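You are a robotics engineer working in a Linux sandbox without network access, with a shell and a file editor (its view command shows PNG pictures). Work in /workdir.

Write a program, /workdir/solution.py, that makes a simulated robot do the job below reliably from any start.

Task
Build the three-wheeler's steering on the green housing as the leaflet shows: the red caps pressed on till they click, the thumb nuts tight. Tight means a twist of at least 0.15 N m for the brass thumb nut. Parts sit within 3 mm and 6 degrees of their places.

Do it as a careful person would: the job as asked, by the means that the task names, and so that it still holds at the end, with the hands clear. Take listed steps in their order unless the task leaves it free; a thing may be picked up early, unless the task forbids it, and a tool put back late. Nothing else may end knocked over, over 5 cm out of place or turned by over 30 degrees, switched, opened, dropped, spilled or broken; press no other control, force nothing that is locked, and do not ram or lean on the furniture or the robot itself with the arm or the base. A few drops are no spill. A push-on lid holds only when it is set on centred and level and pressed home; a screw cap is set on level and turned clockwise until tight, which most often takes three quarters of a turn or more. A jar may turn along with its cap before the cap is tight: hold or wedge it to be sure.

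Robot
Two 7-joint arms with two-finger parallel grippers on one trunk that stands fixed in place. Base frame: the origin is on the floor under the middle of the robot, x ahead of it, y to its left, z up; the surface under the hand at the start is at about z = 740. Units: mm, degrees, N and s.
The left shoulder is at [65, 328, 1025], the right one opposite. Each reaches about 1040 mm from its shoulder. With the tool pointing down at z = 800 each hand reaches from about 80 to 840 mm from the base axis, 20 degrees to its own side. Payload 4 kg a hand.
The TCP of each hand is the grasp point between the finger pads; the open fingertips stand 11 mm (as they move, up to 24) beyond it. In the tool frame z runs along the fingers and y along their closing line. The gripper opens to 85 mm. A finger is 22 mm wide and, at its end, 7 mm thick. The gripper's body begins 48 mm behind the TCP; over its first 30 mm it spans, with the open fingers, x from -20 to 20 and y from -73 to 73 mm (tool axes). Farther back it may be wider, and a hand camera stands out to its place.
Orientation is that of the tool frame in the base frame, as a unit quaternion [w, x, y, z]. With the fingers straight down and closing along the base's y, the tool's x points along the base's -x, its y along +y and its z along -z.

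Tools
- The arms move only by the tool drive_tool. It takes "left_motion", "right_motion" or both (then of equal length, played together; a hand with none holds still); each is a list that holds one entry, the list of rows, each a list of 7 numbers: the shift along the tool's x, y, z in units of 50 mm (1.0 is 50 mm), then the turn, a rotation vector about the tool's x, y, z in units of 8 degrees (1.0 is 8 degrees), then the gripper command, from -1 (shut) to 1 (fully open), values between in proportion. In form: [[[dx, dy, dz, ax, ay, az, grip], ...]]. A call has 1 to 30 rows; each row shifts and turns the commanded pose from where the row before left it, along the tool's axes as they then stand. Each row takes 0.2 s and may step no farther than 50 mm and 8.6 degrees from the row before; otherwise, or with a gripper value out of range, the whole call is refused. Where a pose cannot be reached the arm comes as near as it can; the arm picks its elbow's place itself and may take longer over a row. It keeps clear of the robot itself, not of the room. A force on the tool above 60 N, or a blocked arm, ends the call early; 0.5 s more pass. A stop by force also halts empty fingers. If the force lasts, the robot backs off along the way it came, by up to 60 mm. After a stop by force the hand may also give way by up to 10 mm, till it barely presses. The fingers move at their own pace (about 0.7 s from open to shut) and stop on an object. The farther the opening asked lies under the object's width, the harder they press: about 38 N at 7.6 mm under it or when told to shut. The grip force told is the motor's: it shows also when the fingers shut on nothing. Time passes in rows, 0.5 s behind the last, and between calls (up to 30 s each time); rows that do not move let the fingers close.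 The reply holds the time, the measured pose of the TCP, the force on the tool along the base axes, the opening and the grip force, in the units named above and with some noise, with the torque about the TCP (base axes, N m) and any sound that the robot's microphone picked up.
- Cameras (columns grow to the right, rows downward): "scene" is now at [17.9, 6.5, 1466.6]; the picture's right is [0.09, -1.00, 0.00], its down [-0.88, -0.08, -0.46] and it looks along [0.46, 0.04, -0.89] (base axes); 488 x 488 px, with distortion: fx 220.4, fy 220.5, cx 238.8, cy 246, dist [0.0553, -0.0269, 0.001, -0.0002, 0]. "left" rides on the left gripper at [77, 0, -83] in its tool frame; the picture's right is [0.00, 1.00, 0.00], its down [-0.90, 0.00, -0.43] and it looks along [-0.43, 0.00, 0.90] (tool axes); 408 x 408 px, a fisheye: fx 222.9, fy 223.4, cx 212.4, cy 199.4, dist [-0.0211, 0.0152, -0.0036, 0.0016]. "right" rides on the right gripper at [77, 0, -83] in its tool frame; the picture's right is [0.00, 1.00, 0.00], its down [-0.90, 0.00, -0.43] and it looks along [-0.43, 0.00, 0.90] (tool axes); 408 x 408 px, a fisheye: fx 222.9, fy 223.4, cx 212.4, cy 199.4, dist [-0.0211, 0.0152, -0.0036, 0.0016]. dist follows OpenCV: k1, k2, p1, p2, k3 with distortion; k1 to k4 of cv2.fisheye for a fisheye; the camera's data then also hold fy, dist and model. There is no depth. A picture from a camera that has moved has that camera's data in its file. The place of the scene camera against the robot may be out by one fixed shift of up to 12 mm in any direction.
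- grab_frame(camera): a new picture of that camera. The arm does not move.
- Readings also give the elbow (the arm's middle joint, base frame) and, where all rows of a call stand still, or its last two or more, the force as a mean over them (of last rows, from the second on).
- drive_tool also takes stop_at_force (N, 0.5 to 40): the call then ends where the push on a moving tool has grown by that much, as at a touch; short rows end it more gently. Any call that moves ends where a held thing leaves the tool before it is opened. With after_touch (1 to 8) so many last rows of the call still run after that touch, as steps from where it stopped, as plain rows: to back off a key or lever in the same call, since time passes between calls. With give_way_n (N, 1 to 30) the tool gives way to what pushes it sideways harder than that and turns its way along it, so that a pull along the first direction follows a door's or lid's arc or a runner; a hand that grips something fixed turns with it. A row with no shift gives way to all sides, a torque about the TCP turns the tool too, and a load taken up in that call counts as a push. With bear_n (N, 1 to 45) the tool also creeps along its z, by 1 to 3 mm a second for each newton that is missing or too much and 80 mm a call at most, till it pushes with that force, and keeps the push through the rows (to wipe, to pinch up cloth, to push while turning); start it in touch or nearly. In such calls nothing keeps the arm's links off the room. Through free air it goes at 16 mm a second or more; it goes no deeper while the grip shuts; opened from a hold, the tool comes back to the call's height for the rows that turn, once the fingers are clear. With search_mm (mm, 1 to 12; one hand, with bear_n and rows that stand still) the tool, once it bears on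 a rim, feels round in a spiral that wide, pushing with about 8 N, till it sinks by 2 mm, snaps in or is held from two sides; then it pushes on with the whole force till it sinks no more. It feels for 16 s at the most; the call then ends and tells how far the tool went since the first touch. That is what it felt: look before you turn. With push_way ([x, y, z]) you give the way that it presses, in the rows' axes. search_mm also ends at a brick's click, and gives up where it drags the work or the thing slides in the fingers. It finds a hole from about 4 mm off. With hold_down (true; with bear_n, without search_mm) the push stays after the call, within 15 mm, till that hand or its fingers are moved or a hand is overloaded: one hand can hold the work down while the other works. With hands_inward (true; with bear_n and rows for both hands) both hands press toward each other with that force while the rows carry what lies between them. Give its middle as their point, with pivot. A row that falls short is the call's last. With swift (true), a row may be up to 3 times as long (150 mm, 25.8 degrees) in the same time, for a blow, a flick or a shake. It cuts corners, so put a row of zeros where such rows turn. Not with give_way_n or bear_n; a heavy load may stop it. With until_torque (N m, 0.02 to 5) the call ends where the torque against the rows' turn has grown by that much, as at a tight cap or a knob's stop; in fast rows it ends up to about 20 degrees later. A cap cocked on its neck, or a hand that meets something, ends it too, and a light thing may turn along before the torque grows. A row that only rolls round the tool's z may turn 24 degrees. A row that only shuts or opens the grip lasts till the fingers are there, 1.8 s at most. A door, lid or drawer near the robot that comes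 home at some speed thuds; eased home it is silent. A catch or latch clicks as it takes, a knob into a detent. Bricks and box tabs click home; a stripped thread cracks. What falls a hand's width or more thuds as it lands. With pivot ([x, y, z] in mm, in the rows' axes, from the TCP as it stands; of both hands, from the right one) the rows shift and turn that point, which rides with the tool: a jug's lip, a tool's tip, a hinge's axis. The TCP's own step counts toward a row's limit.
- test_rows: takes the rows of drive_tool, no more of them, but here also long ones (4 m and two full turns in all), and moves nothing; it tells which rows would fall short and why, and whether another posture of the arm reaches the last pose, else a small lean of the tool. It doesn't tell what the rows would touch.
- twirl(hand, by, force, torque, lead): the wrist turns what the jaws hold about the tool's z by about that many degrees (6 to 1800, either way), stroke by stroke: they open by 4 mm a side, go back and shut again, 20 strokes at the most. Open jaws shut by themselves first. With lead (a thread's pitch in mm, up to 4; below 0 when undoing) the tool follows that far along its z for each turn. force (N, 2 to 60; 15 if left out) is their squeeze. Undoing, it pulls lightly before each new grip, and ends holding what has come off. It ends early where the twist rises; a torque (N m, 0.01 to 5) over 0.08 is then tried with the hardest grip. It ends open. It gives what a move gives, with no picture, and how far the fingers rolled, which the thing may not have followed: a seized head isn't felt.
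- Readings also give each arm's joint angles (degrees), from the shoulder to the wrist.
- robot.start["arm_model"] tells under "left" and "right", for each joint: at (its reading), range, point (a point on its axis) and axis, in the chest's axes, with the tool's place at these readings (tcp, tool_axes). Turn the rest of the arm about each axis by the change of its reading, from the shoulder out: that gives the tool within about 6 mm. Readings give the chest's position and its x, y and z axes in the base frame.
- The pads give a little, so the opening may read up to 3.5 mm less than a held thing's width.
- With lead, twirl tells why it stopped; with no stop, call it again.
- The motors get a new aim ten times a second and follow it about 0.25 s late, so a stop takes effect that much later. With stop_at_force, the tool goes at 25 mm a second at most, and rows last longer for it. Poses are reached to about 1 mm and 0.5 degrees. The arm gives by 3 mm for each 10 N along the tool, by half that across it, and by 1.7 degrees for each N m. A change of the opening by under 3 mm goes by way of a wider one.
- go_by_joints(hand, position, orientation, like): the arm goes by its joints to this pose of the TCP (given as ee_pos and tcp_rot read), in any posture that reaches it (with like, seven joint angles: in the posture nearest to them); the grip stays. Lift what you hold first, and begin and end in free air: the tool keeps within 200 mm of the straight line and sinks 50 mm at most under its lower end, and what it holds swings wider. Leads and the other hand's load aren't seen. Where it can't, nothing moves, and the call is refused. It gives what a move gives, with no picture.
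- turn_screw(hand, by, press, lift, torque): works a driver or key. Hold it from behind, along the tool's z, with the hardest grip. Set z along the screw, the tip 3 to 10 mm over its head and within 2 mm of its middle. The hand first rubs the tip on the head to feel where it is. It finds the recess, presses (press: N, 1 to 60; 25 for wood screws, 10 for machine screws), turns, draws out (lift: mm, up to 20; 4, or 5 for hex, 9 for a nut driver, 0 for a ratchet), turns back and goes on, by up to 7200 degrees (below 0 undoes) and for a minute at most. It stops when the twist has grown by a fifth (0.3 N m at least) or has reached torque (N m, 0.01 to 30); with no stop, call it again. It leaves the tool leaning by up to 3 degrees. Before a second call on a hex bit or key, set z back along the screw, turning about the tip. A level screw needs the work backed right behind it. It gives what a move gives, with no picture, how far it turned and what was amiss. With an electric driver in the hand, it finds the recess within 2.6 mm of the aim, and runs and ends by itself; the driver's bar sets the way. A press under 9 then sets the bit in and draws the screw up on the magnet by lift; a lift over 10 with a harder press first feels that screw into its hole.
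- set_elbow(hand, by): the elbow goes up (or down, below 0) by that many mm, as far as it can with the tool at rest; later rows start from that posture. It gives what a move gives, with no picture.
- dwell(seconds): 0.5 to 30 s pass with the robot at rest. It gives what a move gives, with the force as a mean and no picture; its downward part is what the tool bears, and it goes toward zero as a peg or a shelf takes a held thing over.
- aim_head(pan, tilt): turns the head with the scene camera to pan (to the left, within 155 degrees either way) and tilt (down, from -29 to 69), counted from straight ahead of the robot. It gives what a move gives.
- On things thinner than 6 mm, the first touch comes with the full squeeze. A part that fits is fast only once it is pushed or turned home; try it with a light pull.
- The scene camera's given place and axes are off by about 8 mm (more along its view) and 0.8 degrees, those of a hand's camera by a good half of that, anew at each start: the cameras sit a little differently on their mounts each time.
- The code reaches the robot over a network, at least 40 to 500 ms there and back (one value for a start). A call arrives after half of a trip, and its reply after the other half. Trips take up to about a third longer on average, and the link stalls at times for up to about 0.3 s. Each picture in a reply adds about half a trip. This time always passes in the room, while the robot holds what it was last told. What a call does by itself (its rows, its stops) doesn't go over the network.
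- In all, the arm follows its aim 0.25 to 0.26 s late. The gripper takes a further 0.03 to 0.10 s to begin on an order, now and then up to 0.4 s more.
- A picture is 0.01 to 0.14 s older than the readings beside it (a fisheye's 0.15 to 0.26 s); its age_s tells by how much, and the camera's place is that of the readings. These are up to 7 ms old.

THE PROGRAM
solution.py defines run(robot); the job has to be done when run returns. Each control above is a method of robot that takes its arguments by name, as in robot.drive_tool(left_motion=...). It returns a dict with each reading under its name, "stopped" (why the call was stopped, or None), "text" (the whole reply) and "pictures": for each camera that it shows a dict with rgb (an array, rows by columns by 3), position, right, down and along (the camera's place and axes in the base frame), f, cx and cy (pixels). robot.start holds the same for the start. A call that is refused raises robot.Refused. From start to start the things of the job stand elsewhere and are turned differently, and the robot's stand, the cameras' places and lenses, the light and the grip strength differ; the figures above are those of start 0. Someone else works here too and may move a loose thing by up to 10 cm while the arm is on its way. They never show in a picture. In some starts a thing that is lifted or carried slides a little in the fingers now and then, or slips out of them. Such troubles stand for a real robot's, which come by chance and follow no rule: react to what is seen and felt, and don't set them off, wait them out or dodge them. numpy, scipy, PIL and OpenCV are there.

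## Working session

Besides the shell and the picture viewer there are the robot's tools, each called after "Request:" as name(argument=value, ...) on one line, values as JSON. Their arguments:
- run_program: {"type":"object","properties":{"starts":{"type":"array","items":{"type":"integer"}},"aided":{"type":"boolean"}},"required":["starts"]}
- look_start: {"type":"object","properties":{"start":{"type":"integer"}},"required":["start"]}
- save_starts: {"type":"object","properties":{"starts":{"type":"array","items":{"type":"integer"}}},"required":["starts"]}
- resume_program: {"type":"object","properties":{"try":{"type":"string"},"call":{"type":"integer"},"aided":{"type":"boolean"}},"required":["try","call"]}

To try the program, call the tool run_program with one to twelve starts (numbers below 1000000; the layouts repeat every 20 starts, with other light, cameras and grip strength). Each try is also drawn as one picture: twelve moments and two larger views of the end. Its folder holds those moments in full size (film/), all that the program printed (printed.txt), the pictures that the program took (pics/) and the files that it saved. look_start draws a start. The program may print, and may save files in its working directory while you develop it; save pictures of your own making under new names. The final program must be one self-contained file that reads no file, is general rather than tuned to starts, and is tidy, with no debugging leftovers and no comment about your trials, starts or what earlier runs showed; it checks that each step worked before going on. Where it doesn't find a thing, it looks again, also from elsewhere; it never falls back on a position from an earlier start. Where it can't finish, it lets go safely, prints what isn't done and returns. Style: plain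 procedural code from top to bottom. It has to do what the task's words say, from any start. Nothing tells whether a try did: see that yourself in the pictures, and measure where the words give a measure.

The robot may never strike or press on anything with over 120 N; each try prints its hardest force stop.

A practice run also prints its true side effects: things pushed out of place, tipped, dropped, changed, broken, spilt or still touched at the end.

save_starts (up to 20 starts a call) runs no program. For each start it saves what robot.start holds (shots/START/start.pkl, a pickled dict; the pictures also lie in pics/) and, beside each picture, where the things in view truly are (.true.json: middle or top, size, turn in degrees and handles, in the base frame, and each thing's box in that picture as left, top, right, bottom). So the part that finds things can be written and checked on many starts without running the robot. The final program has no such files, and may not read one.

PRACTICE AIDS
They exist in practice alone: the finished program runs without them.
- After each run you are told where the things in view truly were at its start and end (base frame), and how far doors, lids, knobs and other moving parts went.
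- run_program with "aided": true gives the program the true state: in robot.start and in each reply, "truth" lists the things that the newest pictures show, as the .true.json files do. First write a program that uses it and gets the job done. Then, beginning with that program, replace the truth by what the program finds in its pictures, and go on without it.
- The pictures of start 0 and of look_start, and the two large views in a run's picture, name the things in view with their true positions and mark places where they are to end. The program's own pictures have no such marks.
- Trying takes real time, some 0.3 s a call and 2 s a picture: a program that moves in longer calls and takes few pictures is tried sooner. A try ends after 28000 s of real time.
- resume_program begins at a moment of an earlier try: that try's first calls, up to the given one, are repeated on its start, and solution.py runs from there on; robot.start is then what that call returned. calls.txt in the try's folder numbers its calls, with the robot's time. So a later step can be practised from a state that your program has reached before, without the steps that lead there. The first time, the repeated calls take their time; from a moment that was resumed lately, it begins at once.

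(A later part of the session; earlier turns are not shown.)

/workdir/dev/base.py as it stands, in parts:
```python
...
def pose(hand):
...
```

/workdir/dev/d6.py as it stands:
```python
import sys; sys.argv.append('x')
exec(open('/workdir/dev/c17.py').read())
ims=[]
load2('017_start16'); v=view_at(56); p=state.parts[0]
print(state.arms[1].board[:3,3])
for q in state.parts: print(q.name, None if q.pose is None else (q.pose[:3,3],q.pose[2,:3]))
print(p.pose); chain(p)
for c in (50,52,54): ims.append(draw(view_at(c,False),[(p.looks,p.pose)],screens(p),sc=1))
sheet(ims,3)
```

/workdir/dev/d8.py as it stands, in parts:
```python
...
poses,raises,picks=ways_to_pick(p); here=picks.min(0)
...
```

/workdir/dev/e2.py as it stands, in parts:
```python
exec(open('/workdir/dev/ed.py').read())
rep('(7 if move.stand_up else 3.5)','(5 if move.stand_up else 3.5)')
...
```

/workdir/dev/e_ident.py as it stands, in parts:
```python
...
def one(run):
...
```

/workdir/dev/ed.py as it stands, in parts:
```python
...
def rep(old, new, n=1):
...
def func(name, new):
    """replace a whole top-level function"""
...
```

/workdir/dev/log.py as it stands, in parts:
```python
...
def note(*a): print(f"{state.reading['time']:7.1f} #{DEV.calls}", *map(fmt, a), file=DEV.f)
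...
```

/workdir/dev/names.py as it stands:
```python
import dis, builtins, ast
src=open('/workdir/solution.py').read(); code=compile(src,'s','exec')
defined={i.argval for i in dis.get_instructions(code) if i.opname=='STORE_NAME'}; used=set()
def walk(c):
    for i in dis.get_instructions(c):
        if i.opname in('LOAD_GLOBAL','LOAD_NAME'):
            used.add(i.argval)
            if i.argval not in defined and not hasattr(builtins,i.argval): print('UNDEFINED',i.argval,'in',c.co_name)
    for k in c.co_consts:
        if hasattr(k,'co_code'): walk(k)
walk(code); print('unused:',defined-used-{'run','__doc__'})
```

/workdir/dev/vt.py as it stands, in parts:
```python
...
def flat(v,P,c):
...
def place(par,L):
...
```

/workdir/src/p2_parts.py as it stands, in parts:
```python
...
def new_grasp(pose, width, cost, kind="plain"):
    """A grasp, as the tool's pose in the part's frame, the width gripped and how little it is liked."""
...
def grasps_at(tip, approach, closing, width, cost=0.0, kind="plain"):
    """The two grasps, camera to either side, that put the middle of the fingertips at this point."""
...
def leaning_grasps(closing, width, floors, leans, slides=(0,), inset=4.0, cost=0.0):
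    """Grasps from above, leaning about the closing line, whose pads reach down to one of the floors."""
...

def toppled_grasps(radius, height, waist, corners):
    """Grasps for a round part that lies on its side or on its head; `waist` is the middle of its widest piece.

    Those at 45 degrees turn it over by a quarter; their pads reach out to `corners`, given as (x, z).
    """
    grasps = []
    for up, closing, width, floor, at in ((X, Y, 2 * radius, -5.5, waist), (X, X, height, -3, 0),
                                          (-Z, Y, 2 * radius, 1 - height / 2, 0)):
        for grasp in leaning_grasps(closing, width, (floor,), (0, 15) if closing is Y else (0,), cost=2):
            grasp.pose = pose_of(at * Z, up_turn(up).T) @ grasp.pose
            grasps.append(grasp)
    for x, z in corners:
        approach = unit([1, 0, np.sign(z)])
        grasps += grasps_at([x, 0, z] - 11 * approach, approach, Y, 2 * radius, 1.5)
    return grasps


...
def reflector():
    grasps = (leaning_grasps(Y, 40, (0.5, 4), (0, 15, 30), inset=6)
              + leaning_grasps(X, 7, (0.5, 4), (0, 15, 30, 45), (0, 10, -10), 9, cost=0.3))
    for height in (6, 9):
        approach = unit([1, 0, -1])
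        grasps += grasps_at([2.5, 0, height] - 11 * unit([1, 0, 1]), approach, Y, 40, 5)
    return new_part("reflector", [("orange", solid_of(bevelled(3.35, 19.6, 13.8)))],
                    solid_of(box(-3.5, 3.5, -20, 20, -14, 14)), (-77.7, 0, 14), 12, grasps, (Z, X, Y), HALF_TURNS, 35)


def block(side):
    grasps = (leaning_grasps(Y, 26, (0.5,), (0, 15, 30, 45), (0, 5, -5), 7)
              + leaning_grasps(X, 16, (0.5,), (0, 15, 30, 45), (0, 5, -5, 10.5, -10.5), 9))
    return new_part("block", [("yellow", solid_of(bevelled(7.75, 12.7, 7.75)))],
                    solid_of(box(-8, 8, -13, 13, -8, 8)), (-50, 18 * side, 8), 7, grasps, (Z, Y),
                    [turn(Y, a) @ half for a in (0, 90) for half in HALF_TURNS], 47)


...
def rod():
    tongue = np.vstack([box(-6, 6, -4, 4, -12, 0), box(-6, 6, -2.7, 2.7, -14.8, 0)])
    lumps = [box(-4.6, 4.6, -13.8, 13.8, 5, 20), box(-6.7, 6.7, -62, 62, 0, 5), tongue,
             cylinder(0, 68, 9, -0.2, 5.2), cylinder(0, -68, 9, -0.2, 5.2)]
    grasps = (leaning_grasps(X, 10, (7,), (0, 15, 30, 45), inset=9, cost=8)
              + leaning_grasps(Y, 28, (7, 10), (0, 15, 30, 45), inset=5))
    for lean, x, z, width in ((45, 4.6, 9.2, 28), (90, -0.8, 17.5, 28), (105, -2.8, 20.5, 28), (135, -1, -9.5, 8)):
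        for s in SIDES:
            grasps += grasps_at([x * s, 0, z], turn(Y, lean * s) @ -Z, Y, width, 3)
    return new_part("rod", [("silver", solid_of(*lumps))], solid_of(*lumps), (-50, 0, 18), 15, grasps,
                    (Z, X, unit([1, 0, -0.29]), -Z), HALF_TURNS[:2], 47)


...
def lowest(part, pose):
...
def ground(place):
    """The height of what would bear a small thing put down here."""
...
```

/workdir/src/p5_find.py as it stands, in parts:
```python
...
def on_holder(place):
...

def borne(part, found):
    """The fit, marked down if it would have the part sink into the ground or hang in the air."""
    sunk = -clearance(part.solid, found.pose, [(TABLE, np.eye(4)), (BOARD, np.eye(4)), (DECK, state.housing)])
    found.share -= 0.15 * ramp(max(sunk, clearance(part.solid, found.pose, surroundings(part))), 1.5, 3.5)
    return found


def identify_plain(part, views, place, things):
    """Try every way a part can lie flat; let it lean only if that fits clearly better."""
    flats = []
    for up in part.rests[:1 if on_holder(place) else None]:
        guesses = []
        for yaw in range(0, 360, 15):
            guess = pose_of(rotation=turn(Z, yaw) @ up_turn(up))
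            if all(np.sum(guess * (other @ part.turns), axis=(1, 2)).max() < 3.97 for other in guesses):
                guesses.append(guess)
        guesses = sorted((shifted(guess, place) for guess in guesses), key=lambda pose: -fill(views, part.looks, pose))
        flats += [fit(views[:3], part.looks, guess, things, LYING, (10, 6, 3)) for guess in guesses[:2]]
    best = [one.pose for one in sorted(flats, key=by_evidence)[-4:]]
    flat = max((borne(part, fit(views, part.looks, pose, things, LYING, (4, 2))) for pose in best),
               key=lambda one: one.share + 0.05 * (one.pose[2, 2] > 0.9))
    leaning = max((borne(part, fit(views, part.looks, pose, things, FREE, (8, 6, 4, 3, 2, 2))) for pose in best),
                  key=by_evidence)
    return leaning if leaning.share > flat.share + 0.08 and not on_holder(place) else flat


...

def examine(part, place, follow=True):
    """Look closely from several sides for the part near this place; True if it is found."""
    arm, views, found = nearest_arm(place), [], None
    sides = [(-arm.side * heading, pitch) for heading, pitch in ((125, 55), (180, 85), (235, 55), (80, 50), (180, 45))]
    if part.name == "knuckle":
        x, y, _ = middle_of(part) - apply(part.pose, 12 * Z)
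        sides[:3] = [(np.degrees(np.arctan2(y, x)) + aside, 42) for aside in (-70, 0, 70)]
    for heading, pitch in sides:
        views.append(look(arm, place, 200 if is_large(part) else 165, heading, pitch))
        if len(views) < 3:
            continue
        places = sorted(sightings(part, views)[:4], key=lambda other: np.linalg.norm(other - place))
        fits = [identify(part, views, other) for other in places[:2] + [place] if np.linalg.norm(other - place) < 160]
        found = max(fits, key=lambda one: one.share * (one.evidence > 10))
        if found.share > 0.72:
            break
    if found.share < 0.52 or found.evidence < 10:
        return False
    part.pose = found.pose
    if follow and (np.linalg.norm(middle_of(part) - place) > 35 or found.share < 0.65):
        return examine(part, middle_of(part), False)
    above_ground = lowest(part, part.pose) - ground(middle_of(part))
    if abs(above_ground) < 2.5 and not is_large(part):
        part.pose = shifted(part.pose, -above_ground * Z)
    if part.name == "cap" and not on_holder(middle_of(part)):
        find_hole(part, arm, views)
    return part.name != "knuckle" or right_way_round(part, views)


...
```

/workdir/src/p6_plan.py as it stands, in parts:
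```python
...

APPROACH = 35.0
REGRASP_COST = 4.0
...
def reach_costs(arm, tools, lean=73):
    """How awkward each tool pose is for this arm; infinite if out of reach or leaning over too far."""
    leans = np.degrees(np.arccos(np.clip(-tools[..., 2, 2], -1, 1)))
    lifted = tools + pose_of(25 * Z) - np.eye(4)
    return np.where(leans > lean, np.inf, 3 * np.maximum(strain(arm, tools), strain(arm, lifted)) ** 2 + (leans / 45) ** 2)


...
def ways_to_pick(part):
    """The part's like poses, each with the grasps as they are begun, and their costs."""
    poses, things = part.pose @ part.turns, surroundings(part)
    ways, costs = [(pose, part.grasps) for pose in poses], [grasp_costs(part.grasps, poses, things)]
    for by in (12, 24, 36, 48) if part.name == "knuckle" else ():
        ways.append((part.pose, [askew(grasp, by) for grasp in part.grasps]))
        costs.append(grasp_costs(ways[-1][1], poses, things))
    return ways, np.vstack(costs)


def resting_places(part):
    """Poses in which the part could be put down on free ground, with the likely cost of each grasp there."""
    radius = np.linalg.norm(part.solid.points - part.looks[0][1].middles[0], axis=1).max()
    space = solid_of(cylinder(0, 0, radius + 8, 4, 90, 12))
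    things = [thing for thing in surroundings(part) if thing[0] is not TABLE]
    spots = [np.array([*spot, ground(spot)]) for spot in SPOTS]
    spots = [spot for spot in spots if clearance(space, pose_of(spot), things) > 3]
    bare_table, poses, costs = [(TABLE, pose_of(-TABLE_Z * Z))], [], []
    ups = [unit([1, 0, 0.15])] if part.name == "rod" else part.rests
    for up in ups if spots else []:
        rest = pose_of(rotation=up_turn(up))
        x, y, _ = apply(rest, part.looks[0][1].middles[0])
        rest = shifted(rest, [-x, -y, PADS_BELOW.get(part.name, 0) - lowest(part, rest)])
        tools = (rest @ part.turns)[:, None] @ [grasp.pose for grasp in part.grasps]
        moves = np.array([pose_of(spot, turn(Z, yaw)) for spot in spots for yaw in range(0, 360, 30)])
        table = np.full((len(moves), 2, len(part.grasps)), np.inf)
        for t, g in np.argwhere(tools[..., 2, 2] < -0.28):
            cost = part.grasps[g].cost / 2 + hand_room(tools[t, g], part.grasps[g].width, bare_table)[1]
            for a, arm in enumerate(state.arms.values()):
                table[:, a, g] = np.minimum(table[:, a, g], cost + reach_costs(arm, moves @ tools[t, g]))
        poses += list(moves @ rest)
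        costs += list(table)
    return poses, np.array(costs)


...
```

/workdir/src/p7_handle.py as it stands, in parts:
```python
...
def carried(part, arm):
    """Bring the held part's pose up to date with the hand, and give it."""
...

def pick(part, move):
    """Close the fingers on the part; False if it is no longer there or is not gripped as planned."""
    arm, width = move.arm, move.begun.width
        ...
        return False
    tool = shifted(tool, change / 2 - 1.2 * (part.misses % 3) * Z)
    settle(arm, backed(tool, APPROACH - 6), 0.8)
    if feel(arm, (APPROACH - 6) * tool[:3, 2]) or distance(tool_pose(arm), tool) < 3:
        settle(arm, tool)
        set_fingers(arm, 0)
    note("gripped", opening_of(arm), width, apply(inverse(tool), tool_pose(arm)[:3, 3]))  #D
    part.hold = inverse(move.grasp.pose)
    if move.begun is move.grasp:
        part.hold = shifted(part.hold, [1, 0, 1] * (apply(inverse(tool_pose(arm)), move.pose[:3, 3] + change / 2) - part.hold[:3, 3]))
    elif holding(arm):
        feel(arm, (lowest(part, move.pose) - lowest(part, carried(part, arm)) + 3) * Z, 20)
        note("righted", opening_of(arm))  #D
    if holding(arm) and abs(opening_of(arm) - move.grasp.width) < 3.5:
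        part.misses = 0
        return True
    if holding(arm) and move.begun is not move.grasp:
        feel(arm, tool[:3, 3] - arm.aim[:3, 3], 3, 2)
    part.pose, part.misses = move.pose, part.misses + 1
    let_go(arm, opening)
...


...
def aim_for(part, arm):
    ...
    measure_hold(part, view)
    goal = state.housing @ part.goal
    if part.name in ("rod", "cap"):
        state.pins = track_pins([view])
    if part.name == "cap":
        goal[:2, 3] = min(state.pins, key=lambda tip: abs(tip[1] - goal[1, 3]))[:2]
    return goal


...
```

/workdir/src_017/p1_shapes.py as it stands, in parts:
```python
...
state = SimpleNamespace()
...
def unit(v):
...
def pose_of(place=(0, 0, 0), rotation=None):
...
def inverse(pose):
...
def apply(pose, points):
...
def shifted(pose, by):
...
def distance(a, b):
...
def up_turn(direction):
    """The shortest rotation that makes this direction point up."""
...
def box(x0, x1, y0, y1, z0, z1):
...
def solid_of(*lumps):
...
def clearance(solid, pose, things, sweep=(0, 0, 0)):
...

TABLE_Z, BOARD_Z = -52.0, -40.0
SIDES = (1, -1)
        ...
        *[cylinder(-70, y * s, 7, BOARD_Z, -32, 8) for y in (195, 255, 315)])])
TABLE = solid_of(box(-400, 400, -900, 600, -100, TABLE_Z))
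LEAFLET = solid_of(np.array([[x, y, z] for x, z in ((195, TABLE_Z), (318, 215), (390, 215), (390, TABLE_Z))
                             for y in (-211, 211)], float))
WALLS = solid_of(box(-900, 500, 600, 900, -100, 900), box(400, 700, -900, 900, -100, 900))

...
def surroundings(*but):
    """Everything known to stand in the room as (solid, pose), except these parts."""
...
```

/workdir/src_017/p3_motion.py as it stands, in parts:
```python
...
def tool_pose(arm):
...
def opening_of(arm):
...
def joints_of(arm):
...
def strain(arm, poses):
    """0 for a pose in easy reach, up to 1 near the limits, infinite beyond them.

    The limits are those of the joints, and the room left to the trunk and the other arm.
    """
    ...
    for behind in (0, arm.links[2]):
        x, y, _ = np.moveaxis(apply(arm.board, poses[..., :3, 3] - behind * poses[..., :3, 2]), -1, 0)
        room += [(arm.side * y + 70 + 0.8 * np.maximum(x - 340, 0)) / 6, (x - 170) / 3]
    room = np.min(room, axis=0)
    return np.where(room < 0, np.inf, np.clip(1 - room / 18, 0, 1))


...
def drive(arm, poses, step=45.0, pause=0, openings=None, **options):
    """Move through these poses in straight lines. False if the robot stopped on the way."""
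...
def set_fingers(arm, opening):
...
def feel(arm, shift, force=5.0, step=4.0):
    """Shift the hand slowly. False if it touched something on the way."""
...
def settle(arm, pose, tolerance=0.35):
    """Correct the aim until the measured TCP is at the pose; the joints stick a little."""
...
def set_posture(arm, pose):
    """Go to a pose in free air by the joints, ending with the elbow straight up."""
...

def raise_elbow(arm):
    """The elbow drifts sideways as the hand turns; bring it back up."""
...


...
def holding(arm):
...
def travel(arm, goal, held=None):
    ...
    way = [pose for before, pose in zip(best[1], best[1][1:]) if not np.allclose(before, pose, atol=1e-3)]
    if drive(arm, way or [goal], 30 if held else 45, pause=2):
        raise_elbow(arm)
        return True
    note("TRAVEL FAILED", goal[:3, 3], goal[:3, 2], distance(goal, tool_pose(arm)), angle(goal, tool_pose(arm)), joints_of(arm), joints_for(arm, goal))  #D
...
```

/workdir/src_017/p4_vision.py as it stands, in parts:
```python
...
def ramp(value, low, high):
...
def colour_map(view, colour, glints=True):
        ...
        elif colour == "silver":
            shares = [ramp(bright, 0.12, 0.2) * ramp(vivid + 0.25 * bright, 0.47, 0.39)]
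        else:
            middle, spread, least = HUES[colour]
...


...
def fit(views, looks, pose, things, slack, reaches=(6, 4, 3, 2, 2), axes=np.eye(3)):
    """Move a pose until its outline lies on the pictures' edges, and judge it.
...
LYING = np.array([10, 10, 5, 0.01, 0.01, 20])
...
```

```bash
cd /workdir && export OMP_NUM_THREADS=1 OPENBLAS_NUM_THREADS=1 && cat > /tmp/e3.py <<'E'
exec(open('dev/ed.py').read())
# A
rep("APPROACH = 35.0","APPROACH = 55.0")
rep('''    lifted = tools + pose_of(25 * Z) - np.eye(4)
    return np.where(leans > lean, np.inf, 3 * np.maximum(strain(arm, tools), strain(arm, lifted)) ** 2 + (leans / 45) ** 2)''',
'''    worst = strain(arm, np.array([tools, pose_of(25 * Z) @ tools, tools @ pose_of(-APPROACH * Z)])).max(0)
    return np.where(leans > lean, np.inf, 3 * worst ** 2 + (leans / 45) ** 2)''')
# B
rep("for by in (12, 24, 36, 48) if","for by in (12, 24, 36) if")
rep('''def pick(part, move):''','''def right_wheel(part, move):
    """Close the fingers that straddle a leaning wheel, moving the hand so that the wheel's foot can stay put."""
    arm, count = move.arm, int((move.begun.width - 18) / 3.4)
    feet = [min(apply(pose, part.looks[0][1].points), key=lambda point: point[2]) for pose in (move.pose, carried(part, arm))]
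    path = [shifted(arm.aim, share * (feet[0] - feet[1])) for share in np.linspace(0, 1, count)]
    drive(arm, path, openings=np.linspace(move.begun.width - 3, 18, count).tolist())


def pick(part, move):''')
rep('''    if feel(arm, (APPROACH - 6) * tool[:3, 2]) or distance(tool_pose(arm), tool) < 3:
        settle(arm, tool)
        set_fingers(arm, 0)
    note("gripped", opening_of(arm), width, apply(inverse(tool), tool_pose(arm)[:3, 3]))  #D
    part.hold = inverse(move.grasp.pose)
    if move.begun is move.grasp:
        part.hold = shifted(part.hold, [1, 0, 1] * (apply(inverse(tool_pose(arm)), move.pose[:3, 3] + change / 2) - part.hold[:3, 3]))
    elif holding(arm):
        feel(arm, (lowest(part, move.pose) - lowest(part, carried(part, arm)) + 3) * Z, 20)
        note("righted", opening_of(arm))  #D
    if holding(arm) and abs(opening_of(arm) - move.grasp.width) < 3.5:
        part.misses = 0
        return True
    if holding(arm) and move.begun is not move.grasp:
        feel(arm, tool[:3, 3] - arm.aim[:3, 3], 3, 2)
''','''    if feel(arm, (APPROACH - 6) * tool[:3, 2]) or distance(tool_pose(arm), tool) < 3:
        settle(arm, tool)
        off = apply(inverse(tool_pose(arm)), tool[:3, 3] + deeper * Z)
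        part.hold = shifted(inverse(move.grasp.pose), off * [1, 0, 1])
        if move.begun is not move.grasp:
            right_wheel(part, move)
        set_fingers(arm, 0)
    note("gripped", opening_of(arm), width, apply(inverse(arm.aim), tool_pose(arm)[:3, 3]))  #D
    if holding(arm) and abs(opening_of(arm) - move.grasp.width) < 3.5:
        part.misses = 0
        return True
''')
rep('''    tool = shifted(tool, change / 2 - 1.2 * (part.misses % 3) * Z)
''','''    deeper = 1.2 * (part.misses % 3)
    tool = shifted(tool, change / 2 - deeper * Z)
''')
rep('''    """Close the fingers on the part; False if it is no longer there or is not gripped as planned."""''',
'''    """Close the fingers on the part, a little deeper after a miss; False if it has moved or is not gripped as planned."""''')
# C
rep('''WALLS = solid_of(box(-900, 500, 600, 900, -100, 900), box(400, 700, -900, 900, -100, 900))''',
'''WALLS = solid_of(box(-900, 500, WALL_Y, 900, -100, 900), box(400, 700, -900, 900, -100, 900))''')
rep("TABLE_Z, BOARD_Z = -52.0, -40.0","TABLE_Z, BOARD_Z, WALL_Y = -52.0, -40.0, 600.0")
rep("solid_of(box(-400, 400, -900, 600, -100, TABLE_Z))","solid_of(box(-400, 400, -900, WALL_Y, -100, TABLE_Z))")
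rep('''    The limits are those of the joints, and the room left to the trunk and the other arm.''','''    The limits are those of the joints, and the room left to the trunk, the other arm and the wall.''')
rep('''        x, y, _ = np.moveaxis(apply(arm.board, poses[..., :3, 3] - behind * poses[..., :3, 2]), -1, 0)
        room += [(arm.side * y + 70 + 0.8 * np.maximum(x - 340, 0)) / 6, (x - 170) / 3]
    room = np.min(room, axis=0)''','''        place = poses[..., :3, 3] - behind * poses[..., :3, 2]
        x, y, _ = np.moveaxis(apply(arm.board, place), -1, 0)
        room += [(arm.side * y + 70 + 0.8 * np.maximum(x - 340, 0)) / 6, (x - 170) / 3]
    room = np.min(room + [WALL_Y - 80 - place[..., 1]], axis=0)''')
func('raise_elbow','''
def elbow_room(arm):
    return WALL_Y - apply(inverse(arm.board), state.reading[arm.name + "_elbow"])[1]


def raise_elbow(arm):
    """The elbow drifts sideways as the hand turns; bring it back up, and sooner if it nears the wall."""
    if elbow_room(arm) < 135 and joints_of(arm)[2] < -8:
        note("tuck", elbow_room(arm), joints_of(arm)[2])  #D
        if set_posture(arm, arm.aim):
            note("tucked", elbow_room(arm), joints_of(arm)[2])  #D
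            return
    elif abs(joints_of(arm)[2]) < 25:
        return
    state.reading = state.robot.set_elbow(hand=arm.name, by=300)
    drive(arm, [arm.aim], pause=2)
    note("elbow", joints_of(arm)[2], elbow_room(arm))  #D


def follow(arm, way, step):
    """Drive along a way through free air, in stages so short that the elbow cannot drift into the wall."""
    while way:
        count = max(int((elbow_room(arm) - 75) / 15), 3)
        if not drive(arm, way[:count], step, pause=2):
            return False
        raise_elbow(arm)
        way = way[count:]
    return True
''')
rep('''    if drive(arm, way or [goal], 30 if held else 45, pause=2):
        raise_elbow(arm)
        return True''','''    if follow(arm, way or [goal], 30 if held else 45):
        return True''')
rep("def examine(part, place, follow=True):","def examine(part, place, again=True):")
rep("    if follow and (np","    if again and (np")
# F
func('toppled_grasps','''
def lying_grasps(up, closing, width, floor, leans=(0, 15), at=0):
    """Grasps from above, centred `at` along the part's axis, for a part that lies with this direction up."""
    frame = pose_of(at * Z, up_turn(up).T)
    return [new_grasp(frame @ grasp.pose, width, grasp.cost + 2)
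            for grasp in leaning_grasps(up_turn(up) @ closing, width, (floor,), leans)]


def toppled_grasps(radius, height, waist, corners):
    """Grasps for a round part that lies on its side or on its head; `waist` is the middle of its widest piece.

    Those at 45 degrees turn it over by a quarter; their pads reach out to `corners`, given as (x, z).
    """
    grasps = (lying_grasps(X, Y, 2 * radius, -5.5, at=waist) + lying_grasps(X, Z, height, -3, (0,))
              + lying_grasps(-Z, Y, 2 * radius, 1 - height / 2))
    for x, z in corners:
        approach = unit([1, 0, np.sign(z)])
        grasps += grasps_at([x, 0, z] - 11 * approach, approach, Y, 2 * radius, 1.5)
    return grasps
''')
rep('''(0, 10, -10), 9, cost=0.3))
''','''(0, 10, -10), 9, cost=0.3)
              + lying_grasps(X, Y, 40, -2.7) + lying_grasps(X, Z, 28, -2.7, (0, 15, 30))
              + lying_grasps(Y, X, 7, 0, (0, 30)) + lying_grasps(Y, Z, 28, 0, (0, 30)))
''')
rep('''(0, 5, -5, 10.5, -10.5), 9))''','''(0, 5, -5, 10.5, -10.5), 9) + lying_grasps(Y, X, 16, 0))''')
rep('''box(-4.6, 4.6, -13.8, 13.8, 5, 20), box(-6.7, 6.7, -62, 62, 0, 5), tongue,''','''box(-6.7, 6.7, -62, 62, 0, 5), box(-4.6, 4.6, -13.8, 13.8, 5, 20), tongue,''')
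rep('''[unit([1, 0, 0.15])] if part.name''','''unit([[1, 0, 0.15], [0, 0.195, 1]]) if part.name''')
rep('''            shares = [ramp(bright, 0.12, 0.2) * ramp(vivid + 0.25 * bright, 0.47, 0.39)]
''','''            shares = [ramp(bright, 0.12, 0.2) * ramp(vivid + 0.25 * bright, 0.47, 0.39),
                      0.55 * ramp(bright, 0.44, 0.34) * ramp(vivid, 0.6, 0.5) * (np.abs(hue - 30) < 25)]
''')
rep('''def borne(part, found):''','''def may_lean(part, pose):
    """Whether a part that lies flat in this pose has anything beside it to lean on, or rocks as the rod does."""
    beside = clearance(part.solid, shifted(pose, 6 * Z), surroundings(part)) < 3.5
    return part.name == "rod" or (beside and not on_holder(pose[:3, 3])) or lowest(part, pose) > ground(pose[:3, 3]) + 2


def borne(part, found):''')
rep('''flat.share + 0.08 and not on_holder(place) else flat''','''flat.share + 0.08 and may_lean(part, flat.pose) else flat''')
rep('''    best = [one.pose for one in sorted(flats, key=by_evidence)[-4:]]
''','''    goal = state.housing @ part.goal
    if np.hypot(*(place - goal[:3, 3])[:2]) < 20:
        flats += [fit(views[:3], part.looks, shifted(goal, z * Z), things, LYING, (6, 3)) for z in (0, 5, 10)]
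    best = [one.pose for one in sorted(flats, key=by_evidence)[-4:]]
''')
E
python3 /tmp/e3.py; python3 dev/e_ident.py '015*,017*' rod,bush; sed -i 's/^for i,g in enumerate.*$//' dev/d8.py; echo "view_at(524); chain(p)" >> dev/d8.py; python3 dev/d8.py;  python3 dev/d6.py | tail -1
```

```text
rod 29 share pct [0.57 0.63 0.74] err pct [0.73 1.17 3.67] tilt [0.   1.54 2.  ]
   015_start13 341 sh 0.74 ev 127 [ 0.4  -2.01  3.04] tilt 13/11 [-32. 182. -22.]
   017_start20 486 sh 0.57 ev 93 [ 0.33  0.25 -0.7 ] tilt 106/106 [ 46. 197. -30.]
   017_start20 795 sh 0.57 ev 91 [ 0.26  0.22 -0.65] tilt 106/106 [ 46. 197. -30.]
bush 54 share pct [0.76 0.79 0.81] err pct [0.61 1.52 2.17] tilt [ 0.    0.   11.41]
   015_start4 202 sh 0.83 ev 44 [-0.54 -0.28  1.92] tilt 11/0 [ 1. 69.  2.]
   015_start4 853 sh 0.86 ev 46 [-0.51 -0.3   2.07] tilt 11/0 [ 1. 69.  2.]
   017_start4 302 sh 0.85 ev 46 [ 0.04 -0.08  2.17] tilt 0/0 [-1. 68.  3.]
   017_start4 322 sh 0.85 ev 47 [-0.51 -0.54  2.02] tilt 0/0 [-0. 68.  3.]
reflector lw28k l0 c31.6 ->[-215.    0.][1. 0. 0.] lw40k l45 c25.2 ->[-215.    0.][0. 0. 1.] lw40 l0 c0.0Traceback (most recent call last):
  File "/workdir/dev/d8.py", line 7, in <module>
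    at_goal = grasp_costs(p, state.housing @ p.goal @ p.turns, things, p.lean).min(0)
              ~~~~~~~~~~~^^^^^^^^^^^^^^^^^^^^^^^^^^^^^^^^^^^^^^^^^^^^^^^^^^^^^
  File "/workdir/src/p6_plan.py", line 34, in grasp_costs
    tools = np.asarray(poses)[:, None] @ [grasp.pose for grasp in grasps]
                                                                  ^^^^^^
TypeError: 'types.SimpleNamespace' object is not iterable
```

```bash
cd /workdir && ls && wc -l src/* && cat build.sh && ls runs | tail -30
```

```text
build.sh
crop.py
dev
mont.py
pics
runs
shots
solution.py
src
src_015
src_017
start0
tab.py
  227 src/p1_shapes.py
  185 src/p2_parts.py
  237 src/p3_motion.py
  313 src/p4_vision.py
  260 src/p5_find.py
  144 src/p6_plan.py
  292 src/p7_handle.py
  131 src/p8_job.py
 1789 total
#!/bin/bash
# build.sh        -> development build with logging; build.sh final -> clean program
cd /workdir
if [ "$1" = final ]; then cat src/p*.py | grep -v '#D$' > solution.py; else cat src/p*.py dev/log.py $2 > solution.py; fi
python3 -m py_compile solution.py && wc -l solution.py; python3 dev/names.py; rm -rf __pycache__
015_start14
015_start2
015_start4
015_start5
015_start7
015_start9
016_start3
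016_start31
016_start36
016_start39
016_start6
016_start8
017_start11
017_start16
017_start18
017_start19
017_start2
017_start20
017_start25
017_start29
017_start4
017_start7
018_start10
018_start11
018_start12
018_start2
018_start4
018_start5
018_start7
018_start9
```

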